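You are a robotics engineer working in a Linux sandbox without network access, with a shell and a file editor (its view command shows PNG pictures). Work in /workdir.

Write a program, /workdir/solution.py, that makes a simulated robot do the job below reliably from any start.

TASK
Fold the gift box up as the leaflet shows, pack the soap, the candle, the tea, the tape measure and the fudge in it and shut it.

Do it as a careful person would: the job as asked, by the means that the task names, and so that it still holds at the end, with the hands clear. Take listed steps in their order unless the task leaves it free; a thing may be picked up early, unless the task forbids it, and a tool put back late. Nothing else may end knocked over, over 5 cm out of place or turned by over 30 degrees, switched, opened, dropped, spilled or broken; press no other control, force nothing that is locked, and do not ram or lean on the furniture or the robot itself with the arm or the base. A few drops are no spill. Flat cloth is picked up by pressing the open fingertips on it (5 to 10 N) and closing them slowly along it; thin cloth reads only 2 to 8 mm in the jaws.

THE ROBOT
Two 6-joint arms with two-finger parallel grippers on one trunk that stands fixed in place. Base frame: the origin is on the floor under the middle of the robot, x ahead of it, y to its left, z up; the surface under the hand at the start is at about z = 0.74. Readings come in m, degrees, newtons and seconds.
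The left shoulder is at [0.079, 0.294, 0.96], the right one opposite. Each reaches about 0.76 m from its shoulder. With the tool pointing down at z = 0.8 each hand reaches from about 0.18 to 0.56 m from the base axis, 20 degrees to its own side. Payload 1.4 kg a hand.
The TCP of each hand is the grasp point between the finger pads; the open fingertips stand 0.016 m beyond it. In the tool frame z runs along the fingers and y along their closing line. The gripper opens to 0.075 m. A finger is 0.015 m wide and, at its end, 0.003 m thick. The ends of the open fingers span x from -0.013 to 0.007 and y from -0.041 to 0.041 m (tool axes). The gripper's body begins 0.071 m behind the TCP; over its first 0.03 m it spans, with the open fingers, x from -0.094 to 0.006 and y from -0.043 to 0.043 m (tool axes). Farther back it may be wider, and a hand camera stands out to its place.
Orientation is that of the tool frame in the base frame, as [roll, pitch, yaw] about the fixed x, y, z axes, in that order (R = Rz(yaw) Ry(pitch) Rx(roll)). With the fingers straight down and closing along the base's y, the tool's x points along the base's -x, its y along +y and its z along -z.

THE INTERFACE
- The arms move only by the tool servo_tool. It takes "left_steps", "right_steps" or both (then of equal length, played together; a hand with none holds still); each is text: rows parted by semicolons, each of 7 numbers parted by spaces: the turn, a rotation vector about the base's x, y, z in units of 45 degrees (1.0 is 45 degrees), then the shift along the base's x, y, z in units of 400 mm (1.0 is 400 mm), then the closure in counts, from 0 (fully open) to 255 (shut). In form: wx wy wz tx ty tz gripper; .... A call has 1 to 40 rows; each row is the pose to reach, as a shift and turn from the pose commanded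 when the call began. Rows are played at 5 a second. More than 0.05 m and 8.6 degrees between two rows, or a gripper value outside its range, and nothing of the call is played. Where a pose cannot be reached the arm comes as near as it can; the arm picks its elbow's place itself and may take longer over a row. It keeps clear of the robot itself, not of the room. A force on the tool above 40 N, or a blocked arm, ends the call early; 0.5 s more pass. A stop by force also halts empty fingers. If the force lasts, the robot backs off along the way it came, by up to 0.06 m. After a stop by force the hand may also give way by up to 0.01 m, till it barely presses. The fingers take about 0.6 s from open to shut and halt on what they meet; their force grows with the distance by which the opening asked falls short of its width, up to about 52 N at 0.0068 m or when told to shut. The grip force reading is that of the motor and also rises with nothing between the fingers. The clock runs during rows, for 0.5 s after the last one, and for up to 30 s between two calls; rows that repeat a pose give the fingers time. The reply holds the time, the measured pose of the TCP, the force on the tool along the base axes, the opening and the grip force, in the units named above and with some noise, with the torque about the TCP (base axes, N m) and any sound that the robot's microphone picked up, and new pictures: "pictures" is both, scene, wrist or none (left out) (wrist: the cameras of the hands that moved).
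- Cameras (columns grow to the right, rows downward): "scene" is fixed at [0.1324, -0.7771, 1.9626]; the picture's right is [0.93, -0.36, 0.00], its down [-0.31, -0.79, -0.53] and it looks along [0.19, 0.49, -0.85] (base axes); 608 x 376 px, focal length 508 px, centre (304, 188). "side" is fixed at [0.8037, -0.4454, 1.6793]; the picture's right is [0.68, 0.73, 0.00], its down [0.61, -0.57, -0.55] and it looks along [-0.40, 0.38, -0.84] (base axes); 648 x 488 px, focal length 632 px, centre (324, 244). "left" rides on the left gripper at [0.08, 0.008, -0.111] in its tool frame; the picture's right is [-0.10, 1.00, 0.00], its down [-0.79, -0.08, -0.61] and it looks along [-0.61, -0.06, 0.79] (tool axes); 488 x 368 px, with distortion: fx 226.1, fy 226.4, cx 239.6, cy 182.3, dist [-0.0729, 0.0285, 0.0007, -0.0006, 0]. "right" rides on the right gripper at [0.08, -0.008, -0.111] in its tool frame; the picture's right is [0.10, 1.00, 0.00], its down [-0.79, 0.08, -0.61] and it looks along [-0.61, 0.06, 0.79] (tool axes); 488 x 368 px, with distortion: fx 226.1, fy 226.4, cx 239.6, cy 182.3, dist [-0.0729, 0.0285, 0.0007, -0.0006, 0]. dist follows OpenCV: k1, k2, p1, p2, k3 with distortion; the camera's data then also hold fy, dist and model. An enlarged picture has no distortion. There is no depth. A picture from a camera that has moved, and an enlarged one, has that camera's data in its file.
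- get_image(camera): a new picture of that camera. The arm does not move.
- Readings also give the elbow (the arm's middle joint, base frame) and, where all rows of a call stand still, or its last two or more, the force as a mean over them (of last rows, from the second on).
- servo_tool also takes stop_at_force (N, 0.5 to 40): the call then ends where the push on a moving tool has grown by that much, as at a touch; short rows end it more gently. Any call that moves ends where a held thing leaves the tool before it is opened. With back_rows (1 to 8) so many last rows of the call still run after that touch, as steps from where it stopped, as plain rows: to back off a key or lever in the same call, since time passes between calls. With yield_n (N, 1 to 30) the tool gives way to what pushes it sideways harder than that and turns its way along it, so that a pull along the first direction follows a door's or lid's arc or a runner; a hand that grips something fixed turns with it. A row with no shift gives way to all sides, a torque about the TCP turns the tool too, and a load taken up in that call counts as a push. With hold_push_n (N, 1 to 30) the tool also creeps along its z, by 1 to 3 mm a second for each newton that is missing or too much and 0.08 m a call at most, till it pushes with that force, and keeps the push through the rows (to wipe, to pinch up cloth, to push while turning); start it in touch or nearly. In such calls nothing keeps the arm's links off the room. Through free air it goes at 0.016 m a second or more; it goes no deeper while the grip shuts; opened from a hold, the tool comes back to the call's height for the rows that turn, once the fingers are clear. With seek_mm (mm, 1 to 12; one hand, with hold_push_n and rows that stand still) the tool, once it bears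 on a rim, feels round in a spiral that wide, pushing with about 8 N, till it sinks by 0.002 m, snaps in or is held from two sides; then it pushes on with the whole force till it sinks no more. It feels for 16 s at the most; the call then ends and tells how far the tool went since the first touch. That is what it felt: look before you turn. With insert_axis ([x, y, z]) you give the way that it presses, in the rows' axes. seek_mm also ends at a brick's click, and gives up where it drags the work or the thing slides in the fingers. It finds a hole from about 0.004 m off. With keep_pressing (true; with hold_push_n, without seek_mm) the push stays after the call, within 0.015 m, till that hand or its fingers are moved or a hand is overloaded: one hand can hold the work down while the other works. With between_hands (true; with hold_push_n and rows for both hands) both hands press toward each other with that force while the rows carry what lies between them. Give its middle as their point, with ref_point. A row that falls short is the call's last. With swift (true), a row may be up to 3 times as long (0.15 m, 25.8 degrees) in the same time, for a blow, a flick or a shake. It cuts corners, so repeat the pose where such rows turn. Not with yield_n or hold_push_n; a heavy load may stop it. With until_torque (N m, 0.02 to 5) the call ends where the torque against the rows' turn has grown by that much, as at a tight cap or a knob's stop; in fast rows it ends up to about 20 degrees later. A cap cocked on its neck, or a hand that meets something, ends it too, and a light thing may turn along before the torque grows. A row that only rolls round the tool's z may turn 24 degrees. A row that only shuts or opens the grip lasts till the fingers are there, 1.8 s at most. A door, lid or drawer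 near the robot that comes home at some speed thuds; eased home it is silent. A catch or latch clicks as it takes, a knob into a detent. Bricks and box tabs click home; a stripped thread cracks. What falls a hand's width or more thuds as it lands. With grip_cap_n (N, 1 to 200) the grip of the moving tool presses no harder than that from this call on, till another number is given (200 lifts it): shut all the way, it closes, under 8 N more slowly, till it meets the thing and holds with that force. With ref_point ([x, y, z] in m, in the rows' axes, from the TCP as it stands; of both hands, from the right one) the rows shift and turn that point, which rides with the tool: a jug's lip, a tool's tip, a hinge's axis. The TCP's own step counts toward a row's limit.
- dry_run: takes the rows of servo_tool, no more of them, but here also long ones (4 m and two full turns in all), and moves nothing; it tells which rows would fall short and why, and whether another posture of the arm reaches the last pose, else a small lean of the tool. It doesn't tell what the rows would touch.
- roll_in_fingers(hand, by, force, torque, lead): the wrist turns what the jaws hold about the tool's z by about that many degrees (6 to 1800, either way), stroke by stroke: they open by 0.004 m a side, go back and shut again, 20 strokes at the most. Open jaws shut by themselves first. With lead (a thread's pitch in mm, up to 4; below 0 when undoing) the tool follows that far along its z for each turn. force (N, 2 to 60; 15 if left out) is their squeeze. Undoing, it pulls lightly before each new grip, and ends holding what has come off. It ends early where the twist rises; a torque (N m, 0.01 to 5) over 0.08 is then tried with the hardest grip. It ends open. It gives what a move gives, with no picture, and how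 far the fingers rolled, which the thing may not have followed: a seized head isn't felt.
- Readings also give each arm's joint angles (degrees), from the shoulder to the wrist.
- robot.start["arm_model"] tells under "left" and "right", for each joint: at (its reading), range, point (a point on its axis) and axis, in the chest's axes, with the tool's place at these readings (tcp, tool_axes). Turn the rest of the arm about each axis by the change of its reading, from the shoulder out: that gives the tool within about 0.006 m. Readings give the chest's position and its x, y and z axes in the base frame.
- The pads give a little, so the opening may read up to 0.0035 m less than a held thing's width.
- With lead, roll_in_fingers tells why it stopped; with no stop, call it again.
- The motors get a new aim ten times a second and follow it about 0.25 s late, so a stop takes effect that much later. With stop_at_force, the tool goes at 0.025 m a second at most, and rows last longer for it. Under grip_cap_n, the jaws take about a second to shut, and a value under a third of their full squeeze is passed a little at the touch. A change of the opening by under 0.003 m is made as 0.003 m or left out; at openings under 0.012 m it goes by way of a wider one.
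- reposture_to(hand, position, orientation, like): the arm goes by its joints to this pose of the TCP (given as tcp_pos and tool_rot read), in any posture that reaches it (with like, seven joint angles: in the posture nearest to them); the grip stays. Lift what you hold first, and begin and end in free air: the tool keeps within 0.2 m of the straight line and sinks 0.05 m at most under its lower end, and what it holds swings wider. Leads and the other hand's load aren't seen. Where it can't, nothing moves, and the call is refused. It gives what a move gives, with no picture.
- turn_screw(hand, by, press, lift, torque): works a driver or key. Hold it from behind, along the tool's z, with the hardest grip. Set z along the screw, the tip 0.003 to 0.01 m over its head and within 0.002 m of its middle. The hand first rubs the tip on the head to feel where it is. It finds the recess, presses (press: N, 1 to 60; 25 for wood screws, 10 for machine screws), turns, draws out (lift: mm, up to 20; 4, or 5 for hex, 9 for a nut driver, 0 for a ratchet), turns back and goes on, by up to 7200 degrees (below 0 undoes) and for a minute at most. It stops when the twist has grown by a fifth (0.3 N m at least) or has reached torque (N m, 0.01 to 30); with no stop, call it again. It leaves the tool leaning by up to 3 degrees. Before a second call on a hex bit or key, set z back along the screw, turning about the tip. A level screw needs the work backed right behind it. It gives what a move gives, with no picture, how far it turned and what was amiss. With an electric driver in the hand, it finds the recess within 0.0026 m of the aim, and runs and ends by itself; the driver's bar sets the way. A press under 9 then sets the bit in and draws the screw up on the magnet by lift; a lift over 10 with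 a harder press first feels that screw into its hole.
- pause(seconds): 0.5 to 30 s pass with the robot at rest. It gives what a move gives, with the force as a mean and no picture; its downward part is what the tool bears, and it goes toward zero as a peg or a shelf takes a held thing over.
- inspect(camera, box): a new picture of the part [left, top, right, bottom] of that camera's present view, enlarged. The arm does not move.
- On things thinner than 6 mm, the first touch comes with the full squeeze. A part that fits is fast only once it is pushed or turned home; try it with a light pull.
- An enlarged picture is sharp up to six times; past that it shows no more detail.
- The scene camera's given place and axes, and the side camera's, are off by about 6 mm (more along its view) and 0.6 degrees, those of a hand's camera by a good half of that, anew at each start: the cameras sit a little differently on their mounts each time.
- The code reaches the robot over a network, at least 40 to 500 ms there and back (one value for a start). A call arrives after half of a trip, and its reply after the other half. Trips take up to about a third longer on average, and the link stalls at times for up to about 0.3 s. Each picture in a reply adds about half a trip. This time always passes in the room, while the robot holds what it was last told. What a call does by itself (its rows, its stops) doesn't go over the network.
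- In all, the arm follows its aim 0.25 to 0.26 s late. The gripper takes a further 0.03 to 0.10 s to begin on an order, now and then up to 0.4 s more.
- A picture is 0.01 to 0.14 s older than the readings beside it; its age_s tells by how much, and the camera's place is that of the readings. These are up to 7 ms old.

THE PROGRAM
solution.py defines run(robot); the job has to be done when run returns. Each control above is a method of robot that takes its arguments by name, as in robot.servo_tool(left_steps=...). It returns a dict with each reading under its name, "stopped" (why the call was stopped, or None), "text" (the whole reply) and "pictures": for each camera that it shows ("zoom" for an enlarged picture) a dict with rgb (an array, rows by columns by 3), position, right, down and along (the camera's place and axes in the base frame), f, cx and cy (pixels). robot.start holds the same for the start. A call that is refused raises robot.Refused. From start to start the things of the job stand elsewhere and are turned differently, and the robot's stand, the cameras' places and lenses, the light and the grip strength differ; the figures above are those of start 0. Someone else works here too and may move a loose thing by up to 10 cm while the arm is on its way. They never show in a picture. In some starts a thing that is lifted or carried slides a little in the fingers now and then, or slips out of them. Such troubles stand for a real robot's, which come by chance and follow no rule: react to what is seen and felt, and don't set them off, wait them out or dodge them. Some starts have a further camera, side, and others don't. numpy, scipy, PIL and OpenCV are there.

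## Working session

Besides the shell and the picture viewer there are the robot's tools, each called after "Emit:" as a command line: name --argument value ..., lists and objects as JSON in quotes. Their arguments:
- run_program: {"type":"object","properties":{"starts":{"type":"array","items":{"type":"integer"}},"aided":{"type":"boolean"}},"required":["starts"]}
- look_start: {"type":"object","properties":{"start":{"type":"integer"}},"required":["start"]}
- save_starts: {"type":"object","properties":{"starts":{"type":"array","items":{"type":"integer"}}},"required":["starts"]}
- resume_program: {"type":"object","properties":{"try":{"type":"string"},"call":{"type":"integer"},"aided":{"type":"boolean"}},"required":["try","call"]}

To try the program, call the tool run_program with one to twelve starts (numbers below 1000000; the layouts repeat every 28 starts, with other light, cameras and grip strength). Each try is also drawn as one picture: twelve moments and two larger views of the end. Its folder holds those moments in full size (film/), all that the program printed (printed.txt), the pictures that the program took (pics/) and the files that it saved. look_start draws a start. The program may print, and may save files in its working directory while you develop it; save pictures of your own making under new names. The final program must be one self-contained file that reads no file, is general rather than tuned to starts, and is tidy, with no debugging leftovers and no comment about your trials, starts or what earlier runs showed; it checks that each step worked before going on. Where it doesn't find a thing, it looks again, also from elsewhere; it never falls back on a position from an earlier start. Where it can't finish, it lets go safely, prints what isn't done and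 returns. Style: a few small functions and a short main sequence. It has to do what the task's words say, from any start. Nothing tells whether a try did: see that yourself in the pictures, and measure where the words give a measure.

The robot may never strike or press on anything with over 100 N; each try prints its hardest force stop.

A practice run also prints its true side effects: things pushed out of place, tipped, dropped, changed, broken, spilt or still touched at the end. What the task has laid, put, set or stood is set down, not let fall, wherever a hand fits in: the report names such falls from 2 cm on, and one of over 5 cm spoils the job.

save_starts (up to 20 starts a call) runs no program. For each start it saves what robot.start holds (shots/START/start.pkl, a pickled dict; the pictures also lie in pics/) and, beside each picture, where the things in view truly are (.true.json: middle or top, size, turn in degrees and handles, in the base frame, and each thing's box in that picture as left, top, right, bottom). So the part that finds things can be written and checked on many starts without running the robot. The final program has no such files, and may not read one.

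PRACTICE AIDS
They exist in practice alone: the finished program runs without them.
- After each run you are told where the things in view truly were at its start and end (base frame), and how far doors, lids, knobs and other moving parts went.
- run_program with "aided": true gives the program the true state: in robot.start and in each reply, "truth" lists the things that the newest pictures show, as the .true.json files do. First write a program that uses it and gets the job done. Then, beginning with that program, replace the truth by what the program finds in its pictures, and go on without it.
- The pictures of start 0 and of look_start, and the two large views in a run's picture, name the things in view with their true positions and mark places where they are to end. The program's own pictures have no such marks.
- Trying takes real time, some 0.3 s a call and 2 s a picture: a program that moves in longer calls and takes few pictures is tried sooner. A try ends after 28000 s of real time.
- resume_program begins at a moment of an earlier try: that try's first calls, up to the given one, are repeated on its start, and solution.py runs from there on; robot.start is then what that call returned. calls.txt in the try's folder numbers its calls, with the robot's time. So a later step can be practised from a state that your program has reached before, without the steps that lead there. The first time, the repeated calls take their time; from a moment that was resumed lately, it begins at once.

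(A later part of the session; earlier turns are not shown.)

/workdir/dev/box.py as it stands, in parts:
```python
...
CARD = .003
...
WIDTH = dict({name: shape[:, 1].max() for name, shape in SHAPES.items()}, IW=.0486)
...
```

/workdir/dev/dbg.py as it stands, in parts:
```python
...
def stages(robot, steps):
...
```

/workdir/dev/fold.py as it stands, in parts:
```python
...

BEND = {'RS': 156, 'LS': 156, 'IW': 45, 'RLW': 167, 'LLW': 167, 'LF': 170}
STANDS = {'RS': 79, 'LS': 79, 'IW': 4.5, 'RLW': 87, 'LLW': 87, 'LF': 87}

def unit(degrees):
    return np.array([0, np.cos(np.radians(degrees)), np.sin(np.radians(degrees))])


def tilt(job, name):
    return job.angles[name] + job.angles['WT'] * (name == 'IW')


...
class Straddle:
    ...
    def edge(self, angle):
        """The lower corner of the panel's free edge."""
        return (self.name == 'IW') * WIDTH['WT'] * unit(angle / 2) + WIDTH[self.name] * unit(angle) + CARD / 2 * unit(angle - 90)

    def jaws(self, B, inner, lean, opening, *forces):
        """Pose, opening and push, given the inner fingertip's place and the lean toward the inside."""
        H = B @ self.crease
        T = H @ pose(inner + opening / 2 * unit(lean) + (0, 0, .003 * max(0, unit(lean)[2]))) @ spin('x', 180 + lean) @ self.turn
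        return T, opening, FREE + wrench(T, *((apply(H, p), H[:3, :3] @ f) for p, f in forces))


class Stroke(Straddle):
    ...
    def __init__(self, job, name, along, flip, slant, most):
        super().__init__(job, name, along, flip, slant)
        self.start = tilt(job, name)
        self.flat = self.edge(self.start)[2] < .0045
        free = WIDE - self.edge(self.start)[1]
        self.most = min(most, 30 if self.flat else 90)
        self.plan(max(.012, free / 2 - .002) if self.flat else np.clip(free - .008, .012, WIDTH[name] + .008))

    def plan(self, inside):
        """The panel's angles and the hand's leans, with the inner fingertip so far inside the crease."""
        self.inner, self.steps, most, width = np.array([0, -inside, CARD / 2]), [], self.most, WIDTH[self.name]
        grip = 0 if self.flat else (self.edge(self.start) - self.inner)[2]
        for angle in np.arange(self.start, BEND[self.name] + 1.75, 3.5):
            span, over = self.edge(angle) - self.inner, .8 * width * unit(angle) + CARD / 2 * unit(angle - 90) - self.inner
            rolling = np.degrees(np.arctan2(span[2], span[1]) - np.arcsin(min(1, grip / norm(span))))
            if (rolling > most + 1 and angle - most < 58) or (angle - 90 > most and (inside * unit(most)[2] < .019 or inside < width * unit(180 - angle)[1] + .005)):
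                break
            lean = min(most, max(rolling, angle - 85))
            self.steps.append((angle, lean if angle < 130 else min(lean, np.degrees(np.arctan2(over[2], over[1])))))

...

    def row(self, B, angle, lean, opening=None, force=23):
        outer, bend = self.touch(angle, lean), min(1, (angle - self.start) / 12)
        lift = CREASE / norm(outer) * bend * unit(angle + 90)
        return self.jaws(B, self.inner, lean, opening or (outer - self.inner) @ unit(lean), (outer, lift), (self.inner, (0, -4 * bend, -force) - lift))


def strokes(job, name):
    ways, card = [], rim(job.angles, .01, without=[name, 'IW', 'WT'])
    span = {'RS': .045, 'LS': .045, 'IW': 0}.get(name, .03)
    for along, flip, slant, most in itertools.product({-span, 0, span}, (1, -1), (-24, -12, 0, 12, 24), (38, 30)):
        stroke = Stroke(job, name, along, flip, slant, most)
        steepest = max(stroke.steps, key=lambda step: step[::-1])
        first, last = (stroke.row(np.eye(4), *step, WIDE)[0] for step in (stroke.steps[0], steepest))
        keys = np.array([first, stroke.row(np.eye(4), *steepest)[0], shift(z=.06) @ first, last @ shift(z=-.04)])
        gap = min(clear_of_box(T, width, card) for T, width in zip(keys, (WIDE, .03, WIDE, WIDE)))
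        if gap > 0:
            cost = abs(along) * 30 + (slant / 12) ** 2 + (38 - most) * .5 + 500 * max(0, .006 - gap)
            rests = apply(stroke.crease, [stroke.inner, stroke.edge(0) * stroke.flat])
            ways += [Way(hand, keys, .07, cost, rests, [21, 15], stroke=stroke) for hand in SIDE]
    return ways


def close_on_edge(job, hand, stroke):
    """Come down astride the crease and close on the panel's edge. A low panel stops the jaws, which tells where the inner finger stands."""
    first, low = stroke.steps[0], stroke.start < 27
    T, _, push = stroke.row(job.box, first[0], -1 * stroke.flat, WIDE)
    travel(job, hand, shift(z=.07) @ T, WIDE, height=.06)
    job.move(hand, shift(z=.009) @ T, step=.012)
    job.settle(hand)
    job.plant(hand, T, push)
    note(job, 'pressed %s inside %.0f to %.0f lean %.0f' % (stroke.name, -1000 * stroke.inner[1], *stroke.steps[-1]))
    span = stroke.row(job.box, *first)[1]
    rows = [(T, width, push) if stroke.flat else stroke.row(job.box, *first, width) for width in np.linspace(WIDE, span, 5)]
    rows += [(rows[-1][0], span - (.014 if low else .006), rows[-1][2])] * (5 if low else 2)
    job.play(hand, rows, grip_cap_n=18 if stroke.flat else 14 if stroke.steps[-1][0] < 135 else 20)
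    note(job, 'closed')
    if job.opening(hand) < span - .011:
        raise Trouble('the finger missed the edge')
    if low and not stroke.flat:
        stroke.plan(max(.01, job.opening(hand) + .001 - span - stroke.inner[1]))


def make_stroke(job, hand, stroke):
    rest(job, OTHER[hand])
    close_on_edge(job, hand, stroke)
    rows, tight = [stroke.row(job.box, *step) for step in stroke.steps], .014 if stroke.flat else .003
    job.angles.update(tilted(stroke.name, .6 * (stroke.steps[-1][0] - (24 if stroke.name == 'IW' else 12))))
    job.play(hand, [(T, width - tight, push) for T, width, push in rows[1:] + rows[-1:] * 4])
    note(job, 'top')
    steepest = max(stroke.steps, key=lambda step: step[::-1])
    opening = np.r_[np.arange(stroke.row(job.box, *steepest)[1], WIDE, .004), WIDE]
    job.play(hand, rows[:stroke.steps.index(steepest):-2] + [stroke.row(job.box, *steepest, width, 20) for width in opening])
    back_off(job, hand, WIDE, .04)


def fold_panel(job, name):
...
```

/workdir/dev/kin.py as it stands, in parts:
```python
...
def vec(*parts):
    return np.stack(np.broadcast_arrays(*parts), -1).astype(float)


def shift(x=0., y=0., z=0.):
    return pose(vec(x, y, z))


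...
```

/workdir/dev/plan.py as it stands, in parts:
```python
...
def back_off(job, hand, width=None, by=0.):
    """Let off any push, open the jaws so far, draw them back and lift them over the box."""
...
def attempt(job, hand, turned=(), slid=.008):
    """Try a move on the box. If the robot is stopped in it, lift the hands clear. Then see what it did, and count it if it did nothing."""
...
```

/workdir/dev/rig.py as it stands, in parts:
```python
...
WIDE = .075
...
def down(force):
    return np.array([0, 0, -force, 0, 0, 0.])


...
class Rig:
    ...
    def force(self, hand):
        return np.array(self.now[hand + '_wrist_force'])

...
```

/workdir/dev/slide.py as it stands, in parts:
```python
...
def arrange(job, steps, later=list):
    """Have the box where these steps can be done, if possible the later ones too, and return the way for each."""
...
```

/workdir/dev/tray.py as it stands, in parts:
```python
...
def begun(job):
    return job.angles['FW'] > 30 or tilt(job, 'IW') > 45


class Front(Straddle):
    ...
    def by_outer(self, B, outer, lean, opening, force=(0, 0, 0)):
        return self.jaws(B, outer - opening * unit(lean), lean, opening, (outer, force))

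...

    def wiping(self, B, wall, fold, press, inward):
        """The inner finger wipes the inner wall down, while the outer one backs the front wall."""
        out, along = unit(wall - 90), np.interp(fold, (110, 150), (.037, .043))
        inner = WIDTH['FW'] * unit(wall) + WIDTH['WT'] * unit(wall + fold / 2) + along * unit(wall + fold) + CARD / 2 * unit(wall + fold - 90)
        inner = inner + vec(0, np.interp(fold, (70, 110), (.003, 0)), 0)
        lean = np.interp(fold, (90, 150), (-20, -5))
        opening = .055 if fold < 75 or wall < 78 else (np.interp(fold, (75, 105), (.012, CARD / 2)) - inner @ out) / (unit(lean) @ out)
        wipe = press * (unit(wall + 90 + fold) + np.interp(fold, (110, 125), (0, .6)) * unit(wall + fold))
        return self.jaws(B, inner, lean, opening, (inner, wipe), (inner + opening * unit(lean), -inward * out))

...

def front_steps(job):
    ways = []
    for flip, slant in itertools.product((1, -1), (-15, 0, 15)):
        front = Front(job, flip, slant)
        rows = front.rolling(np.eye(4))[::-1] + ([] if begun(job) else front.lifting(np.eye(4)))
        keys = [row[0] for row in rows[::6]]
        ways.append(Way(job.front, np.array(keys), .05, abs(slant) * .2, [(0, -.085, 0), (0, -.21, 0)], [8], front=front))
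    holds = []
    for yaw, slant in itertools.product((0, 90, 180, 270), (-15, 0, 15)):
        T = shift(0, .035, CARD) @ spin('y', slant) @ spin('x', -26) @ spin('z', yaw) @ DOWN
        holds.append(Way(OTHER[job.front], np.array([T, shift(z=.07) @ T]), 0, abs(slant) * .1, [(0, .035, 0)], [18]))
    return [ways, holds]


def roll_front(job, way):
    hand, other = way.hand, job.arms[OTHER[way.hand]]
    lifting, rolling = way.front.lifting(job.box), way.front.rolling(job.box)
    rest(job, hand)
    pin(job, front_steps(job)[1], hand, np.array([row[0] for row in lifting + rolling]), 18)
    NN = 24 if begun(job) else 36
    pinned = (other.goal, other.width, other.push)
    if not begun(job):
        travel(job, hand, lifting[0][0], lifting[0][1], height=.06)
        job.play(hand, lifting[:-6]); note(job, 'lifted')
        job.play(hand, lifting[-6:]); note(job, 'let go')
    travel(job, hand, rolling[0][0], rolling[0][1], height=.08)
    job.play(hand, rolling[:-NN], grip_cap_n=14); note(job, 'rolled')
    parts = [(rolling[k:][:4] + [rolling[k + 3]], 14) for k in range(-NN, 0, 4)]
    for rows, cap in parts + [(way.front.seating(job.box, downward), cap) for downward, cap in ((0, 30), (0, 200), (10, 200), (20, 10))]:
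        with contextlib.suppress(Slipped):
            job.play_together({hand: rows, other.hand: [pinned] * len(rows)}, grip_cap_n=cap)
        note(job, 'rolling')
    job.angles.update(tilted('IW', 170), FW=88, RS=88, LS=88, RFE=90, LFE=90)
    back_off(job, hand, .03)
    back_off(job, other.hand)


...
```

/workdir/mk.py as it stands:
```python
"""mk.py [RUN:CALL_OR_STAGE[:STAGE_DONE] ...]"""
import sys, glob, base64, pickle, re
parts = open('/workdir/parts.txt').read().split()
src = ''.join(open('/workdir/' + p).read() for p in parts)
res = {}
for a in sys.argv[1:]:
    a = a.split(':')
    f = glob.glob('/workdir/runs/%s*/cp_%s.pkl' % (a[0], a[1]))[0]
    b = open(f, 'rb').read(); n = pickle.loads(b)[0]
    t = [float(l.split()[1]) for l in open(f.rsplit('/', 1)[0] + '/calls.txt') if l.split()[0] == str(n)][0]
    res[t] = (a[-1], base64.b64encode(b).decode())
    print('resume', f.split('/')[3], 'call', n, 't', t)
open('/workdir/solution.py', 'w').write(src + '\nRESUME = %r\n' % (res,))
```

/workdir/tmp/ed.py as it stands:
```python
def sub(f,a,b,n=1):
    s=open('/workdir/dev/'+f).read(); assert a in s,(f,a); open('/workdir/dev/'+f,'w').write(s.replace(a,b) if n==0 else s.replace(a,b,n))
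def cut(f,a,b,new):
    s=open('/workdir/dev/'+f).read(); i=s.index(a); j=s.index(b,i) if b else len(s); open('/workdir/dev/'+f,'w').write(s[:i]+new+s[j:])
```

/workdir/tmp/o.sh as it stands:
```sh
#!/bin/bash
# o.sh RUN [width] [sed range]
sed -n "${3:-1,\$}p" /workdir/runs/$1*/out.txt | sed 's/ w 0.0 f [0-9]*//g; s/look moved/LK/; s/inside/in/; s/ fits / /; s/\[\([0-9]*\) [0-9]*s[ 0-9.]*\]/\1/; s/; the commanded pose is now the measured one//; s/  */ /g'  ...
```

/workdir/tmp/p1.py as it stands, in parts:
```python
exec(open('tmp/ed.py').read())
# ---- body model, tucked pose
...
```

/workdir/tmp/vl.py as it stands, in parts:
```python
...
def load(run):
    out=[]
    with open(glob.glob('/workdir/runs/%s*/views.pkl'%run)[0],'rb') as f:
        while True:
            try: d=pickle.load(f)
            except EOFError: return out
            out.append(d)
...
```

View /workdir/runs/078_start1/sheet.png

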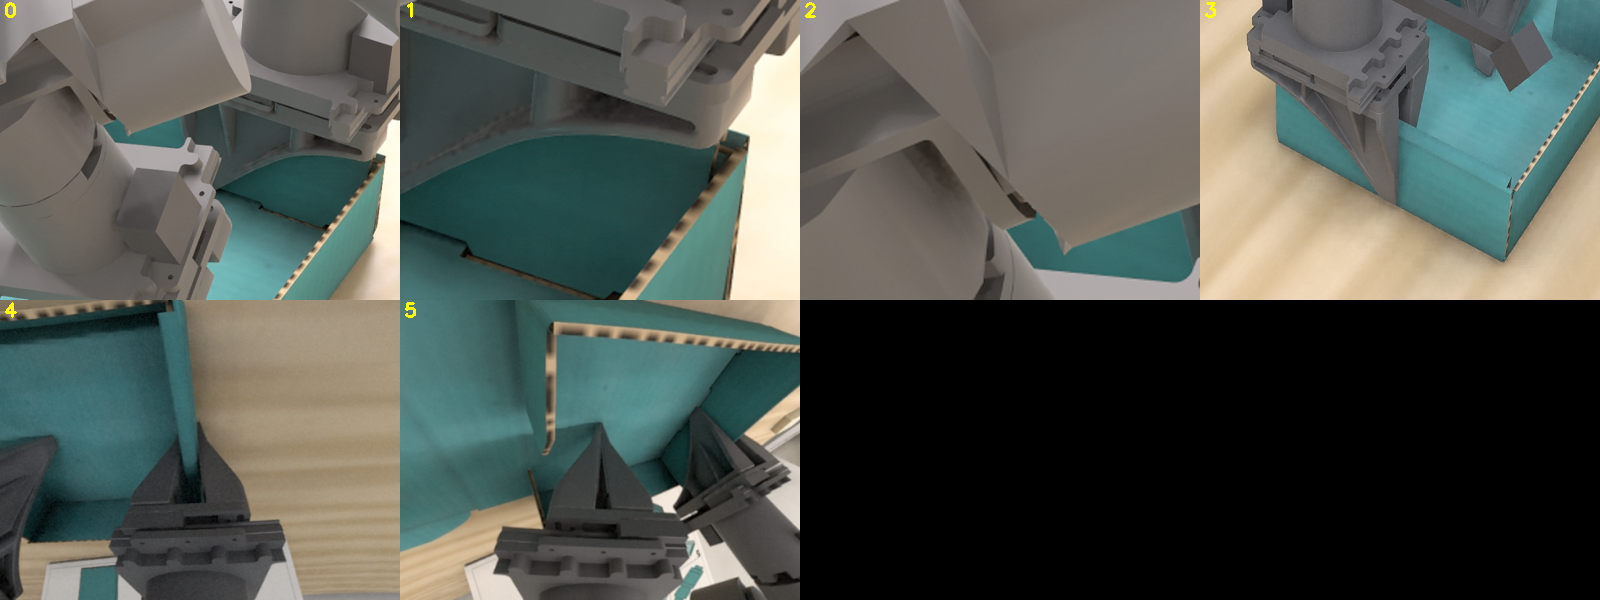

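```bash
cd /workdir; cat dev/sight.py; grep -h "top.*WT=\|top.*IW=" runs/0[5-7]*/out.txt | cut -c1-120 | tail -20
```

```text
# ---------------------------------------------------------------- fitting the box, and the robot's own errors, to pictures

NAMES = list(PANELS)
STAND, SCENE, BOX, ANGLES, WOBBLE = slice(0, 3), slice(27, 33), slice(33, 36), slice(36, 36 + len(NAMES)), slice(-6, None)
OFFSET = {'left': slice(3, 9), 'right': slice(15, 21)}
MOUNT = {'left': slice(9, 15), 'right': slice(21, 27)}
SPREAD = np.r_[.015, .02, .02, ([.02, .02, .02, .04, .04, .04] + [.003, .003, .006] + [.007] * 3) * 2, [.015] * 3, [.015] * 3,
               .02, .02, 3, [.01] * len(NAMES), [.002] * 6]
RANGE = {'FW': 110, 'IW': 93, 'BW': 110, 'LID': 110}


def blank_map():
    """Which panel covers each half millimetre of the flat blank, counted from 1."""
    image = np.zeros((1400, 700), np.uint8)
    for k, name in enumerate(NAMES):
        cv2.fillPoly(image, [np.int32(np.round((np.array(PANELS[name][3]) + (175, 250)) * 2))], k + 1)
    return image


BLANK = blank_map()


def panel_at(P):
    i, j = (np.clip(np.round((P[..., k] + low) * 2000), 0, size - 1).astype(int) for k, low, size in ((1, .25, 1400), (0, .175, 700)))
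    return BLANK[i, j].astype(int) - 1


def edge_marks(step=.005):
    """Points on the panels' edges: panel, place and direction in its frame, and whether the card is cut there."""
    marks = []
    for k, name in enumerate(NAMES):
        for a, b in zip(SHAPES[name], np.roll(SHAPES[name], -1, 0)):
            n, along = int(norm(b - a) / step), (b - a) / norm(b - a)
            for p in a + np.outer((np.arange(n) + .5) / max(n, 1), b - a):
                marks.append((k, p, along, panel_at(apply(HINGES[name], p + .001 * np.cross(along, (0, 0, 1)))) < 0))
    return [np.array(part) for part in zip(*marks)]


MARK_PANEL, MARK_PLACE, MARK_ALONG, MARK_CUT = edge_marks()


def family(name):
    return [name] + [child for other in NAMES if PANELS[other][0] == name for child in family(other)]


def stand_pose(x):
    return shift(.3, 0, x[..., 0]) @ pose(R=rot('x', x[..., 1]) @ rot('y', x[..., 2])) @ shift(-.3, 0, -.74)


def panel_poses(x):
    angles = dict(zip(NAMES, np.moveaxis(x[..., ANGLES], -1, 0)))
    frames = folded({**angles, 'WT': angles['IW']})
    return planar(*np.moveaxis(x[..., BOX], -1, 0))[..., None, :, :] @ np.stack(np.broadcast_arrays(*frames.values()), -3)


class Sight:
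    """A Kalman filter on the errors of the arms and cameras, the box's place and the angles of its creases."""

    def __init__(self, start):
        self.x, self.P = np.zeros(len(SPREAD)), np.diag(SPREAD ** 2)
        self.mounts = {hand: inv(fk(hand, joints(hand, start))) @ camera_pose(start['pictures'][hand]) for hand in SIDE}

    def loosen(self, part, spread):
        self.P[part, part] += np.diag(np.broadcast_to(spread, self.x[part].shape) ** 2)

    def camera(self, view, x=None):
        x = self.x if x is None else x
        if view.camera == 'scene':
            at = pose(view.given[:3, 3] - (0, 0, .74))
            return at @ twist(x[..., SCENE] + x[..., WOBBLE] * (1, 1, 1, .3, .3, .3)) @ pose(R=view.given[:3, :3])
        q = view.q + x[..., OFFSET[view.camera]] + x[..., WOBBLE]
        return stand_pose(x) @ fk(view.camera, q) @ self.mounts[view.camera] @ twist(x[..., MOUNT[view.camera]])

    def edges(self, view, x, marks, face=None):
        """Where the marks show on the faces that look at the camera, the outward direction there, and which faces those are."""
        C, F = self.camera(view, x), panel_poses(x)
        if face is None:
            face = np.sign(((C[..., None, :3, 3] - F[..., :3, 3]) * F[..., :3, 2]).sum(-1))[..., MARK_PANEL[marks]]
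        F = F[..., MARK_PANEL[marks], :3, :]
        P, along = F[..., 3] + face[..., None] * CARD / 2 * F[..., 2], 0
        for k in (0, 1):
            P, along = P + F[..., k] * MARK_PLACE[marks, k, None], along + F[..., k] * MARK_ALONG[marks, k, None]
        uv = view.project(C, P)
        way = view.project(C, P + .001 * along) - uv
        return uv, way[..., ::-1] * (-1, 1) * (face / (norm(way) + 1e-9))[..., None], face

    def first_hit(self, view, x, uv):
        """The panel that is seen at each pixel, or -1."""
        C, F = self.camera(view, x), panel_poses(x)
        eye, rays = apply(inv(F), C[:3, 3])[:, None], view.rays(C, uv) @ F[:, :3, :3]
        depth = (np.sign(eye[..., 2]) * CARD / 2 - eye[..., 2]) / (rays[..., 2] + 1e-12)
        hits = panel_at(apply(np.array(list(HINGES.values())), eye + depth[..., None] * rays)) == np.arange(len(F))[:, None]
        return np.where((hits & (depth > 0)).any(0), np.where(hits & (depth > 0), depth, 9).argmin(0), -1)

    def in_view(self, view, x, without=()):
        """The marks where teal should be seen to end, and whether the table or only the card's cut edge lies beyond."""
        marks = np.flatnonzero(~np.isin(MARK_PANEL, [NAMES.index(name) for name in without]))
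        uv, out, face = self.edges(view, x, marks)
        cut = ((self.edges(view, x, marks, -face)[0] - uv) * out).sum(-1) * MARK_CUT[marks]
        free = self.first_hit(view, x, uv + 3 * out) < 0
        keep = (self.first_hit(view, x, uv - 1.5 * out) == MARK_PANEL[marks]) & (free | (cut > 1.2))
        keep &= ((uv > 4) & (uv < view.size - 5)).all(-1)
        return marks[keep], free[keep]

    def absorb(self, view, without=()):
        """Move the estimate till the marks lie on the picture's edges. Counts for each panel the marks that fit and those belied."""
        self.x[WOBBLE] = self.P[WOBBLE] = self.P[:, WOBBLE] = 0
        self.loosen(WOBBLE, SPREAD[WOBBLE])
        x, steps, known = self.x, np.sqrt(self.P.diagonal()) * 1e-3, np.linalg.inv(self.P)
        for shrink in (1, .7, .5, .3, .2, .1, .05, 0):
            marks, free = self.in_view(view, x, without)
            uv, out, face = self.edges(view, x, marks)
            H = ((self.edges(view, x + np.diag(steps), marks, face)[0] - uv) * out).sum(-1).T / steps
            reach = np.minimum(2 * np.sqrt((H @ self.P * H).sum(1)), 40) * shrink + 1.5
            miss, found = edge_near(view, uv, out, reach)
            step = 0 * x
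            for _ in range(4):
                weight = found / (1.2 + reach / 1.5) ** 2 / (1 + ((miss - H @ step) / (.4 + reach / 4)) ** 2)
                P = np.linalg.inv(known + H.T * weight @ H)
                step = self.x - x + P @ (H.T @ (weight * (miss + H @ (x - self.x))))
            x = x + step
        self.x, self.P = x, P
        fits = found & (abs(miss - H @ step) < 1.3)
        belied = ~fits & ((sample(view.warm, uv - 3 * out) > .7) | (free & (sample(view.teal, uv + 3 * out) > .7)))
        view.x, view.fits, view.belied = x, marks[fits], marks[belied]
        return np.array([np.bincount(MARK_PANEL[marks[which]], minlength=len(NAMES)) for which in (fits, belied)])

    def absorb_tips(self, views):
        """Learn how a hand's camera sits from where it shows the open fingertips."""
        def shown(x):
            return views[0].project(self.mounts[views[0].camera] @ twist(x[..., MOUNT[views[0].camera]]), [(.005, y, .016) for y in (-.0395, .0395)])
        image, uv = np.median([view.green for view in views], 0), shown(self.x)
        miss = ([tip_near(image, p) for p in uv] - uv).ravel()
        H = (shown(self.x + 1e-6 * np.eye(len(self.x))) - uv).reshape(-1, 4).T / 1e-6
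        trust = np.linalg.inv(H @ self.P @ H.T + .16 * np.eye(4))
        log('  tips', miss, miss @ trust @ miss)
        if miss @ trust @ miss < 40:
            gain = self.P @ H.T @ trust
            self.x, self.P = self.x + gain @ miss, self.P - gain @ H @ self.P

    def scan(self, views, name):
        """Set a crease to the angle at which the most of the edges beyond it show."""
        k, marks = ANGLES.start + NAMES.index(name), np.flatnonzero(np.isin(MARK_PANEL, [NAMES.index(part) for part in family(name)]))
        angles = np.arange(-4, RANGE.get(name, 150), .5 if name in ('IW', 'BW', 'LID') else 1)
        score = -4 * np.minimum(abs(angles - self.x[k]) / 25, 1)
        for view in views:
            X = np.tile(view.x, (len(angles), 1))
            X[:, ANGLES], X[:, k] = self.x[ANGLES], angles
            uv, out, _ = self.edges(view, X, marks)
            beyond = np.maximum(sample(view.warm, uv + out), sample(view.warm, uv + 2.5 * out))
            score += (sample(view.teal, uv - 2 * out) * beyond - sample(view.warm, uv - 2.5 * out)).sum(-1)
        self.x[k] = angles[score.argmax()]

    def expect(self, box, angles, slid):
        """Start from this guess at the box. What is known of the robot stays as it is."""
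        self.x[BOX] = *box[:2, 3], heading(box)
        self.x[ANGLES] = [(angles['WT'] + angles['IW']) / 2 if name == 'IW' else angles[name] for name in NAMES]
        self.P = np.diag(SPREAD ** 2) * 1e-4
        self.loosen(BOX, (slid, slid, 250 * slid))
        self.loosen(ANGLES, [0 if name in ('base', 'WT') else 2 if name in RANGE else 4 for name in NAMES])

    def follow(self, views, turned):
        """Fit the box by the panels that were left alone, find the turned ones, and fit it all together. Counts marks as absorb does."""
        P = self.P.copy()
        for view in views:
            self.absorb(view, [part for name in turned for part in family(name)])
        P[BOX, BOX] = np.diag([.003, .003, 1]) ** 2
        for _ in range(3):
            for name in turned:
                self.scan(views, name)
            self.P = P.copy()
            fits, belied = self.counts = sum(self.absorb(view) for view in views)
            turned = [name for name, good, bad in zip(NAMES, fits, belied) if bad > 4 + good / 3 and name not in ('base', 'WT')]
            if not turned:
                break
        return fits.sum(), belied.sum()


def edge_near(view, uv, out, reach):
    """How far outward of each point teal gives way to wood or a cut edge, and whether it does within reach."""
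    s = np.arange(-np.ceil(1.5 * reach.max(initial=1)) - 5, np.ceil(1.5 * reach.max(initial=1)) + 5.1, .5)
    teal, yellow, green = np.moveaxis(sample(view.maps, uv[:, None] + s[:, None] * out[:, None]), -1, 0)

    def at(values, d):
        return values[:, 10 + d:len(s) - 10 + d]
    light = at(green, -4) + 10
    drop = (at(teal, -2) - at(teal, 2)) / light
    real = (at(teal, -4) > .3 * light) & (np.max([at(yellow, d) for d in (2, 4, 6, 9)], 0) > .1 * light) & (at(green, 10) > 0)
    peak = real & (drop > .12) & (drop >= np.roll(drop, 1, 1)) & (drop >= np.roll(drop, -1, 1))
    s = s[10:-10]
    worth = np.where(peak & (abs(s) <= 1.5 * reach[:, None]), np.minimum(drop, .35) * np.exp(-(s / reach[:, None]) ** 2), 0)
    k, rows = worth.argmax(1).clip(1, len(s) - 2), np.arange(len(uv))
    a, b, c = (drop[rows, k + d] for d in (-1, 0, 1))
    return s[k] + .25 * np.clip((a - c) / np.minimum(a - 2 * b + c, -1e-6), -1, 1), worth.max(1, initial=0) > 0


def tip_near(image, uv):
    """The top of the dark wedge near a pixel."""
    X, Y = np.meshgrid(uv[0] + np.arange(-14, 14, .2), uv[1] + np.arange(-12, 20, .2))
    patch = sample(image, vec(X, Y))
    parts = cv2.connectedComponents(np.uint8(patch < (np.percentile(patch[-25:], 8) + np.median(patch[:50])) / 2))[1]
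    finger = parts == parts[-1, patch[-1].argmin()]
    top = finger.any(1).argmax()
    return X[top:top + 10][finger[top:top + 10]].mean(), Y[top, 0]
[318 789s] top IW=16 LFE=101 LS=86 WT=22 | box -0,-2,1 | l -6,-162,14 d 2,-6,-6 F 6,-5,21 w 49.9 f 1
[329 814s] top IW=16 LFE=92 LS=85 WT=20 | box 0,1,0 | l -6,-159,13 d 2,-2,-7 F 1,-3,21 w 49.3 f 1
[352 878s] on top FW=89.5 IW=93.9 LBE=82.1 LFE=89.6 LS=88.9 RBE=82.3 RFE=89.6 RS=88.9 WT=85.2 | box 0,0,0 | l -0,-86,52 
[360 890s] on top IW=88.8 WT=90.4 | box 0,0,0 | l 2,-89,51 d 2,-2,-1 F 1,1,29 w 0.0 f 37
[538 1381s] top IW=88.7 LLW=171.2 | box 0,0,-0 | r -49,212,11 d -7,0,5 F -2,-1,16 w 14.4 f 0
[291 804s] top BW=1.4 FW=-6.2 IW=2.5 LBE=154.5 LS=88.1 WT=2.4 | box 0,0,0 | l -25,-172,3 d 2,-2,-0 F -2,-1,18 w 60.2 f 0
[311 869s] top IW=3.3 LFE=87.3 LS=85.3 RFE=82.1 | box 0,0,1 | l -0,-162,19 d 8,-6,-1 F 4,-5,19 w 49.0 f 0
[328 780s] top FW=-0.0 IW=0.1 LBE=152.7 LS=88.3 WT=-0.1 | l -19,-170,6 d 3,1,3 F 1,1,21 w 59.8 f 0 | r -64,48,26 d 10,2,
[336 798s] top BW=2.0 FW=-9.1 IW=3.5 LBE=149.0 LS=85.6 WT=3.5 | l -24,-170,6 d 3,1,3 F 1,1,21 w 59.8 f 0 | r -60,48,22 d
```

```bash
cd /workdir; cat > tmp/p.py <<'EOF'
exec(open('tmp/ed.py').read())
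sub('fold.py', "'IW': 45,", "'IW': 170,")
sub('fold.py', "'IW': 4.5,", "'IW': 76,")
sub('fold.py', "        self.start = tilt(job, name)\n", "        self.start, self.width = tilt(job, name), self.edge(0)[1]\n")
sub('fold.py', ".012, WIDTH[name] + .008))", ".012, self.width + .008))")
sub('fold.py', "self.most, WIDTH[self.name]\n", "self.most, self.width\n")
sub('fold.py', "without=[name, 'IW', 'WT'])\n    span", "without=[name, 'IW', 'WT'] + ['LFE', 'RFE'] * (name == 'IW'))\n    span")
EOF
python3 tmp/p.py; cat > tmp/e.py <<'EOF'


def run(robot):
    stages(robot, [('ears', None), ('crease', lambda j: fold_panel(j, 'IW'))])
EOF
python3 mk.py 074_start1:359:ears
```

```text
resume 074_start1 call 359 t 859.3
```

Emit:
resume_program --try "074_start1" --call 359 --aided true

```text
start 1: the program ran to its end; ended at 1154 s after 159 calls; force stops 6, the hardest at 40 N; side effects: none; picture: runs/079_start1/film.png
truly, at the start (base frame, m): gift box middle [0.38, 0.093, 0.741], turned 156.0 degrees; soap middle [0.312, 0.461, 0.75], turned 132.0 degrees; gift box inside top [0.379, 0.091, 0.743], turned 156.0 degrees; candle middle [0.427, 0.374, 0.75], turned 95.0 degrees; tea middle [0.545, 0.331, 0.75], turned 177.0 degrees; tape measure middle [0.326, -0.393, 0.749], turned -90.0 degrees; fudge middle [0.54, -0.351, 0.75], turned 144.0 degrees; gift box right side middle [0.279, 0.138, 0.741], turned to 0.0 degrees (shut 90.0, open 0.0); gift box right front ear middle [0.326, 0.245, 0.741], turned to -0.0 degrees (shut 90.0, open 0.0); gift box right back ear middle [0.232, 0.032, 0.741], turned to 0.0 degrees (shut 90.0, open 0.0); gift box front wall middle [0.427, 0.199, 0.741], turned to -0.0 degrees (shut 90.0, open 0.0);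 gift box wall top middle [0.439, 0.225, 0.741], turned to -0.0 degrees (shut 90.0, open 0.0); gift box inner wall middle [0.45, 0.25, 0.741], turned to 0.0 degrees (shut 90.0, open 0.0); gift box back wall middle [0.333, -0.013, 0.741], turned to -0.0 degrees (shut 90.0, open 0.0); gift box left side middle [0.482, 0.048, 0.741], turned to 0.0 degrees (shut 90.0, open 0.0); gift box left front ear middle [0.529, 0.155, 0.741], turned to -0.0 degrees (shut 90.0, open 0.0)
truly, at the end (base frame, m): gift box middle [0.393, 0.003, 0.741], turned -178.0 degrees; soap middle [0.262, 0.556, 0.75], turned -120.0 degrees; gift box inside top [0.393, 0.001, 0.743], turned -178.0 degrees; candle middle [0.353, 0.557, 0.75], turned -168.0 degrees; tea middle [0.46, 0.561, 0.75], turned -149.0 degrees; tape measure middle [0.275, -0.553, 0.749], turned -59.0 degrees; fudge middle [0.385, -0.556, 0.75], turned 151.0 degrees; gift box lid flap middle [0.406, -0.331, 0.742], turned to 0.0 degrees (shut 90.0, open 0.0); gift box right lid wing middle [0.301, -0.232, 0.742], turned to 0.1 degrees (shut 90.0, open 0.0)
truly, parts that move: gift box right side turns from 90 (shut) to 0 (open) degrees: 0 at the start, 0 to 83.1 on the way, 82.8 at the end; gift box right front ear turns from 90 (shut) to 0 (open) degrees: -0 at the start, -0 to 89 on the way, 88.3 at the end; gift box right back ear turns from 90 (shut) to 0 (open) degrees: 0 at the start, 0 to 90.8 on the way, 90.2 at the end; gift box front wall turns from 90 (shut) to 0 (open) degrees: -0 at the start, -0.1 to 30.1 on the way, 13 at the end; gift box wall top turns from 90 (shut) to 0 (open) degrees: -0 at the start, -0.2 to 12.2 on the way, 1.4 at the end; gift box inner wall turns from 90 (shut) to 0 (open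) degrees: 0 at the start, 0 to 124.2 on the way, 69.3 at the end; gift box back wall turns from 90 (shut) to 0 (open) degrees: -0 at the start, -0 to -0 on the way, -0 at the end; gift box left side turns from 90 (shut) to 0 (open) degrees: 0 at the start, 0 to 92.1 on the way, 81.8 at the end
```

```bash
cd /workdir; tmp/o.sh 079 200
```

```text
365 pressed IW in 12 to 58 lean 38 IW=7.1 LBE=87.0 LFE=87.5 LS=82.0 RBE=90.8 RFE=89.0 RS=83.1 WT=0.8 | l 4,-167,4 d 4,-1,2 F 0,-2,28 w 74.3 f 0
366 closed | l 0,-162,6 d 0,0,5 F 1,-4,28 w 65.5 f 14
367 top IW=17.1 LFE=98.2 LS=92.0 WT=-0.1 | l 7,-156,28 d 7,-2,6 F 5,-6,26 w 56.7 f 0
371 LK -4,2,2 287/12 err -0,0,0.4 RFE=89.0(-4.3) IW=8.8(+1.3) LFE=87.7(-1.5) LS=82.0(-0.2) RBE=90.7(+3.1)
 skid 7,-1
379 pressed IW in 14 to 69 lean 37 IW=17.1 WT=0.8 | l -0,-162,2 d -0,2,2 F 1,1,31 w 75.0 f 0
380 closed | l -4,-158,5 d -4,2,4 F 2,-3,28 w 68.5 f 13
381 top IW=61.4 LFE=105.0 LS=92.1 WT=11.7 | l 1,-147,27 d 1,1,6 F 7,-9,27 w 54.8 f 0
385 LK -8,5,2 278/15 err -1,-1,-0.1 RFE=88.9(-4.0) IW=14.7(+2.2) FW=-0.0(-3.4) LFE=87.7(-1.5) LS=82.0(+0.1) RBE=90.6(+3.5)
 skid 8,-3
393 pressed IW in 19 to 90 lean 37 IW=29.1 WT=0.3 | l 2,-158,3 d 2,1,4 F 1,4,30 w 74.3 f 0
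 NOTE 394 stopped in row 4 (left hand): LIMIT at 40 N [-0.6, 0.2, 6.8] [0.1, -0.2, 0.7]
trying again: stopped in row 4 (left hand): the force on the tool passed i
397 LK -2,-0,-0 334/3 err -2,-0,-0.3 IW=15.2(+2.0) FW=-0.0(-3.3) RFE=88.8(-3.0) RBE=90.6(+3.8)
 skid 4,-2
405 pressed IW in 19 to 80 lean 30 IW=29.8 | l 3,-157,2 d 3,2,3 F 3,2,31 w 74.3 f 0
406 closed IW=38.8 WT=3.7 | l 1,-153,3 d 1,2,4 F 2,-1,29 w 64.3 f 8
407 top IW=75.3 LFE=102.1 LS=84.8 WT=12.0 | l 3,-143,20 d 3,3,5 F 2,-5,27 w 50.6 f 0
411 LK -0,-3,-0 279/10 err -3,-1,-0.4 IW=19.2(+2.4) RFE=88.7(-4.0) FW=0.0(-4.0) LFE=87.7(-1.8) LS=82.0(+0.7) RBE=90.5(+3.6)
416 pressed IW in 24 to 117 lean 30 IW=37.1 WT=1.4 | l 3,-157,3 d 3,-3,4 F 3,2,32 w 74.5 f 0
417 closed IW=42.8 WT=2.5 | l 1,-151,4 d 1,-1,5 F 4,-1,30 w 62.2 f 8
418 top IW=109.2 LFE=101.8 LS=84.9 WT=12.2 | l 3,-133,16 d 3,-3,7 F 1,-7,27 w 26.2 f 0
422 LK -0,-2,-0 299/14 err -3,-1,-0.5 IW=29.1(+1.4) RFE=88.7(-3.9) FW=0.0(-3.8) LFE=87.7(-1.6) LS=82.0(+0.7) RBE=90.5(+3.8)
 skid 5,-3
430 pressed IW in 36 to 117 lean 30 IW=56.5 WT=0.8 | l 2,-138,3 d 2,3,3 F 3,4,31 w 73.7 f 0
431 closed IW=68.7 WT=-0.2 | l 1,-135,4 d 1,3,4 F 5,-1,29 w 61.7 f 5
432 top IW=123.7 LFE=114.9 LS=87.0 WT=9.9 | l 4,-121,18 d 4,2,5 F 2,-6,26 w 35.9 f 0
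436 LK 1,0,-1 346/7 err -2,-1,-0.2 IW=32.8(+1.3) FW=0.9(-4.2) LFE=87.7(-1.0) LS=82.0(+0.4) RBE=90.5(+3.1)
 skid 5,-3
444 pressed IW in 42 to 131 lean 30 FW=0.0 IW=64.1 WT=1.4 | l 3,-134,2 d 3,2,2 F 4,3,30 w 74.5 f 0
 NOTE 445 stopped in row 6 (left hand): LIMIT at 40 N [-0.1, 0.3, 4.9] [0.0, 0.0, -0.3]
trying again: stopped in row 6 (left hand): the force on the tool passed i
448 LK -2,1,-1 373/11 err -3,-1,0.3 IW=32.7(+1.2) FW=1.1(-4.1) RBE=90.4(+3.4)
453 pressed IW in 42 to 131 lean 30 FW=-0.0 IW=64.1 | l 3,-138,3 d 3,-1,2 F 1,1,29 w 74.8 f 0
 NOTE 454 stopped in row 6 (left hand): LIMIT at 40 N [0.5, 0.3, 6.0] [-0.4, -0.4, -0.2]
trying again: stopped in row 6 (left hand): the force on the tool passed i
457 LK 0,1,-0 371/11 err -2,-0,0.1 IW=32.6(+1.1) FW=0.0(-3.8) RBE=90.4(+3.2)
462 pressed IW in 41 to 131 lean 30 IW=64.1 | l 1,-139,3 d 1,-2,3 F 2,0,30 w 74.1 f 0
463 closed IW=70.7 WT=2.4 | l -1,-132,6 d -1,1,6 F 3,-0,28 w 60.9 f 5
464 top IW=124.2 LFE=108.2 LS=87.3 WT=9.6 | l 2,-118,19 d 2,-2,6 F 4,-6,26 w 37.2 f 0
468 LK -3,1,1 346/12 err -3,0,0.3 IW=35.3(+1.1) RFE=88.5(-3.2) FW=0.6(-4.1) LFE=87.5(-1.4) LS=82.0(+0.3)
473 pressed IW in 46 to 136 lean 30 IW=69.1 WT=1.4 | l 2,-136,3 d 2,-3,2 F 1,2,29 w 73.9 f 0
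 NOTE 474 stopped in row 7 (left hand): LIMIT at 40 N [0.1, -0.3, 5.6] [-0.1, 0.9, -0.5]
trying again: stopped in row 7 (left hand): the force on the tool passed i
477 LK 0,-1,-0 369/12 err -2,1,0.3 IW=35.2(+1.2) FW=0.1(-4.2)
 skid 3,-3
485 pressed IW in 46 to 136 lean 30 IW=69.1 | l 3,-131,3 d 3,1,3 F 2,3,29 w 74.5 f 0
 NOTE 486 stopped in row 5 (left hand): LIMIT at 40 N [-1.4, 0.5, 8.1] [0.2, 0.3, 1.2]
trying again: stopped in row 5 (left hand): the force on the tool passed i
489 LK -1,-0,-0 374/14 err -2,-1,-0.1 IW=35.1(+1.4) FW=0.9(-4.4) RBE=90.3(+3.5)
 skid 8,-4
497 pressed IW in 46 to 136 lean 30 FW=0.0 IW=69.1 | l 2,-130,3 d 2,2,2 F 3,1,31 w 74.5 f 0
 NOTE 498 stopped in row 6 (left hand): LIMIT at 40 N [0.1, -0.5, 5.8] [0.1, -0.2, -0.3]
trying again: stopped in row 6 (left hand): the force on the tool passed i
501 LK 0,1,-1 369/12 err -2,1,-0.1 IW=35.2(+1.4) FW=1.0(-4.5) RBE=90.2(+3.5)
 skid 7,-4
509 pressed IW in 46 to 136 lean 30 FW=0.0 IW=68.9 LFE=85.8 WT=0.3 | l -3,-128,3 d -3,4,2 F 2,3,28 w 74.3 f 0
510 closed FW=1.0 IW=78.0 WT=3.0 | l -7,-123,7 d -7,5,6 F 2,0,28 w 60.9 f 6
511 top FW=30.1 IW=95.6 LFE=85.1 WT=8.8 | l -1,-122,24 d -1,-9,10 F 1,-8,26 w 51.9 f 20
 unsure 221 80
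518 LK -1,7,-1 274/48 err -2,-1,-0.1 RLW=0.1(-3.6)
CHECKPOINT crease 518
```

```bash
cd /workdir; for f in runs/0{56,6[0-9],7[0-4]}*/out.txt; do if grep -q "CHECKPOINT sides" $f; then echo -n "$(echo $f | cut -d/ -f2): "; for s in RS LS; do echo -n "$s["; grep -o "top [^|]*$s=1[0-9.]*\|look.* $s=[0-9.]*(\|CHECKPOINT [se][a-z]*" $f | sed "s/.*top.*$s=/^/; s/look.* $s=//; s/($//; s/CHECKPOINT survey//; s/CHECKPOINT \(.\).*/|/" | awk '{v=$1; sub(/\^/,"",v); if ($1=="|" || v+0>70) printf "%s ", $1}'; echo -n "] "; done; echo; fi; done | cut -c1-220; python3 - <<'EOF'
import pickle,glob
f=glob.glob('/workdir/runs/056*/cp_345.pkl')[0]
print(pickle.load(open(f,'rb'))[1]['angles'])
EOF
```

```text
074_start1: RS[^121.0 ^138.8 75.8 ^147.0 82.8 | 83.0 83.2 | ] LS[^119.1 ^138.5 75.0 ^144.6 81.6 | 81.8 81.8 82.0 82.0 | ] 
074_start3: RS[^122.1 ^139.8 76.2 ^147.3 83.7 | 83.9 ] LS[^114.0 ^122.5 ^138.4 76.6 ^143.7 82.1 | 82.3 82.3 82.3 82.3 ] 
074_start8: RS[^120.0 ^136.1 73.2 ^145.0 81.5 | 81.7 81.9 | ] LS[^123.5 ^138.6 75.2 ^146.5 82.6 | 82.9 82.9 83.1 | ] 
074_start9: RS[^118.6 ^134.1 72.6 ^143.5 80.2 ^146.2 83.8 | 84.1 ] LS[^112.2 ^134.5 72.1 ^142.0 80.1 | 80.2 76.7 76.8 ] 
{'base': 0.0, 'FW': 89.6, 'WT': 75.5, 'IW': 103.4, 'BW': 0.1, 'LID': 0.0, 'LF': 0.3, 'RS': 88.5, 'RFE': 89.6, 'RBE': 82.3, 'RLW': 0.4, 'LS': 88.5, 'LFE': 89.6, 'LBE': 82.1, 'LLW': 0.6}
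```

```bash
cd /workdir; cat > tmp/p.py <<'EOF'
exec(open('tmp/ed.py').read())
sub('fold.py', "'IW': 170,", "'IW': 45,")
sub('fold.py', "'IW': 76,", "'IW': 4.5,")
sub('fold.py', "        self.start, self.width = tilt(job, name), self.edge(0)[1]\n", "        self.start = tilt(job, name)\n")
sub('fold.py', ".012, self.width + .008))", ".012, WIDTH[name] + .008))")
sub('fold.py', "self.most, self.width\n", "self.most, WIDTH[self.name]\n")
sub('fold.py', "without=[name, 'IW', 'WT'] + ['LFE', 'RFE'] * (name == 'IW'))\n    span", "without=[name, 'IW', 'WT'])\n    span")
sub('fold.py', "BEND = {'RS': 156, 'LS': 156,", "BEND = {'RS': 162, 'LS': 162,")
sub('fold.py', "STANDS = {'RS': 79, 'LS': 79,", "STANDS = {'RS': 85, 'LS': 85,")
sub('fold.py', "        self.start = tilt(job, name)\n", "        self.start, self.force = tilt(job, name), 23\n")
sub('fold.py', "opening=None, force=23):", "opening=None, part=1):")
sub('fold.py', "(0, -4 * bend, -force) - lift", "(0, -4 * bend, -part * self.force) - lift")
sub('fold.py', "*steepest, width, 20)", "*steepest, width, .87)")
sub('fold.py', "    span = stroke.row(job.box, *first)[1]\n", "    stroke.force -= np.clip(job.force(hand)[2] - 26, 0, 5)\n    span, push = stroke.row(job.box, *first)[1], push * stroke.force / 23\n")
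cut('tray.py', "    def wiping(", "def front_steps", '''    def wiping(self, B, wall, fold, along, press, inward):
        """The inner finger wipes the inner wall down, while the outer one backs the front wall."""
        out = unit(wall - 90)
        inner = WIDTH['FW'] * unit(wall) + WIDTH['WT'] * unit(wall + min(.8 * fold, 80)) + along * unit(wall + fold) + CARD / 2 * unit(wall + fold - 90)
        lean = np.interp(fold, (90, 150), (-20, -5))
        opening = .05 if fold < 75 or wall < 78 else (np.interp(fold, (75, 105), (.012, CARD / 2)) - inner @ out) / (unit(lean) @ out)
        wipe = press * (unit(wall + 90 + fold) + np.interp(fold, (110, 125), (0, .4)) * unit(wall + fold))
        return self.jaws(B, inner, lean, opening, (inner, wipe), (inner + opening * unit(lean), -inward * out))

    def rolling(self, B):
        """The finger presses close to the creases, so that the wall's top bends first and bears the ears down."""
        keys = [key for key in KEYS if key[1] > min(self.fold, 107)]
        if self.fold < 75:
            keys = [(wall, self.fold, .034, press, 0) for wall, press in zip(np.linspace(self.wall - 18, 90, 4), (0, 0, 2, 3))] + keys
            rows = [self.wiping(B, *keys[0])]
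        else:
            low = max(12, self.wall - 12)
            pushes = [(low, beyond, 0) for beyond in np.linspace(.035, .005, 5)] + list(np.linspace((low, 0, 2), (72, 0, 6), 12))
            rows = [self.by_outer(B, .032 * unit(wall) + CARD / 2 * unit(wall - 90) + (0, beyond, 0), -30, WIDE, force * unit(wall + 90)) for wall, beyond, force in pushes]
            keys = [(74, self.fold - 8, .034, 0, 0)] + keys
        rows = [(shift(z=z) @ rows[0][0], *rows[0][1:]) for z in (.06, .04, .02)] + rows
        return rows + [self.wiping(B, *key) for a, b in zip(keys, keys[1:]) for key in np.linspace(a, b, 5)[1:]]

    def seating(self, B, height, width, downward):
        T, _, push = self.by_outer(B, vec(0, CARD / 2, height), 0, .011, (0, -3, -downward))
        return [(T, width, push)] * 5


''')
sub('tray.py', "    NN = 24 if begun(job) else 36\n", "    NN = 4 * (len(KEYS) - 1)\n")
sub('tray.py', "[(way.front.seating(job.box, downward), cap) for downward, cap in ((0, 30), (0, 200), (10, 200), (20, 10))]", "[(way.front.seating(job.box, *how), 40) for how in SEAT]")
sub('tray.py', "    back_off(job, hand, .03)\n    back_off(job, other.hand)", "    back_off(job, hand, max(.03, job.opening(hand) + .015))\n    back_off(job, other.hand)")
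EOF
python3 tmp/p.py; cat > tmp/e.py <<'EOF'

KEYS = [(90, 22, .032, 8, 0), (90, 45, .024, 9, 0), (89, 62, .016, 11, 0), (88, 75, .014, 13, 0), (87, 88, .014, 15, 0), (86, 100, .014, 18, 0),
        (86, 115, .02, 14, 0), (86, 130, .026, 11, 3), (86, 142, .03, 10, 6), (86, 152, .033, 9, 9), (87, 160, .033, 9, 10)]
SEAT = [(.018, 0, 0), (.016, .0085, 8), (.012, .0085, 14), (.008, .0085, 20)]
def once(job):
    way = arrange(job, lambda: front_steps(job))[0]
    with attempt(job, way.hand, ['FW', 'IW']):
        roll_front(job, way)

def run(robot):
    stages(robot, [('ears', None), ('front', once)])
EOF
python3 mk.py 074_start1:359:ears
```

```text
resume 074_start1 call 359 t 859.3
```

Emit:
resume_program --try "074_start1" --call 359 --aided true

```text
start 1: the program ran to its end; ended at 940 s after 32 calls; force stops 0; side effects: none; picture: runs/080_start1/film.png
truly, at the start (base frame, m): gift box middle [0.38, 0.093, 0.741], turned 156.0 degrees; soap middle [0.312, 0.461, 0.75], turned 132.0 degrees; gift box inside top [0.379, 0.091, 0.743], turned 156.0 degrees; candle middle [0.427, 0.374, 0.75], turned 95.0 degrees; tea middle [0.545, 0.331, 0.75], turned 177.0 degrees; tape measure middle [0.326, -0.393, 0.749], turned -90.0 degrees; fudge middle [0.54, -0.351, 0.75], turned 144.0 degrees; gift box right side middle [0.279, 0.138, 0.741], turned to 0.0 degrees (shut 90.0, open 0.0); gift box right front ear middle [0.326, 0.245, 0.741], turned to -0.0 degrees (shut 90.0, open 0.0); gift box right back ear middle [0.232, 0.032, 0.741], turned to 0.0 degrees (shut 90.0, open 0.0); gift box front wall middle [0.427, 0.199, 0.741], turned to -0.0 degrees (shut 90.0, open 0.0); gift box wall top middle [0.439, 0.225, 0.741], turned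 to -0.0 degrees (shut 90.0, open 0.0); gift box inner wall middle [0.45, 0.25, 0.741], turned to 0.0 degrees (shut 90.0, open 0.0); gift box back wall middle [0.333, -0.013, 0.741], turned to -0.0 degrees (shut 90.0, open 0.0); gift box left side middle [0.482, 0.048, 0.741], turned to 0.0 degrees (shut 90.0, open 0.0); gift box left front ear middle [0.529, 0.155, 0.741], turned to -0.0 degrees (shut 90.0, open 0.0)
truly, at the end (base frame, m): gift box middle [0.38, -0.01, 0.741], turned 180.0 degrees; soap middle [0.262, 0.556, 0.75], turned -120.0 degrees; gift box inside top [0.38, -0.011, 0.743], turned 180.0 degrees; candle middle [0.353, 0.557, 0.75], turned -168.0 degrees; tea middle [0.46, 0.561, 0.75], turned -149.0 degrees; tape measure middle [0.275, -0.553, 0.749], turned -59.0 degrees; fudge middle [0.385, -0.556, 0.75], turned 151.0 degrees; gift box lid flap middle [0.379, -0.343, 0.742], turned to 0.0 degrees (shut 90.0, open 0.0); gift box right lid wing middle [0.278, -0.24, 0.742], turned to 0.1 degrees (shut 90.0, open 0.0)
truly, parts that move: gift box right side turns from 90 (shut) to 0 (open) degrees: 0 at the start, 0 to 83.1 on the way, 82.6 at the end; gift box right front ear turns from 90 (shut) to 0 (open) degrees: -0 at the start, -0 to 100.3 on the way, 89 at the end; gift box right back ear turns from 90 (shut) to 0 (open) degrees: 0 at the start, 0 to 90.8 on the way, 90.6 at the end; gift box front wall turns from 90 (shut) to 0 (open) degrees: -0 at the start, -0 to 91.5 on the way, 48.2 at the end; gift box wall top turns from 90 (shut) to 0 (open) degrees: -0 at the start, -4.5 to 9.3 on the way, 0.5 at the end; gift box inner wall turns from 90 (shut) to 0 (open) degrees: 0 at the start, 0 to 20.1 on the way, 9.5 at the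 end; gift box back wall turns from 90 (shut) to 0 (open) degrees: -0 at the start, -0.1 to 0.8 on the way, -0 at the end; gift box left side turns from 90 (shut) to 0 (open) degrees: 0 at the start, 0 to 82 on the way, 65.1 at the end
```

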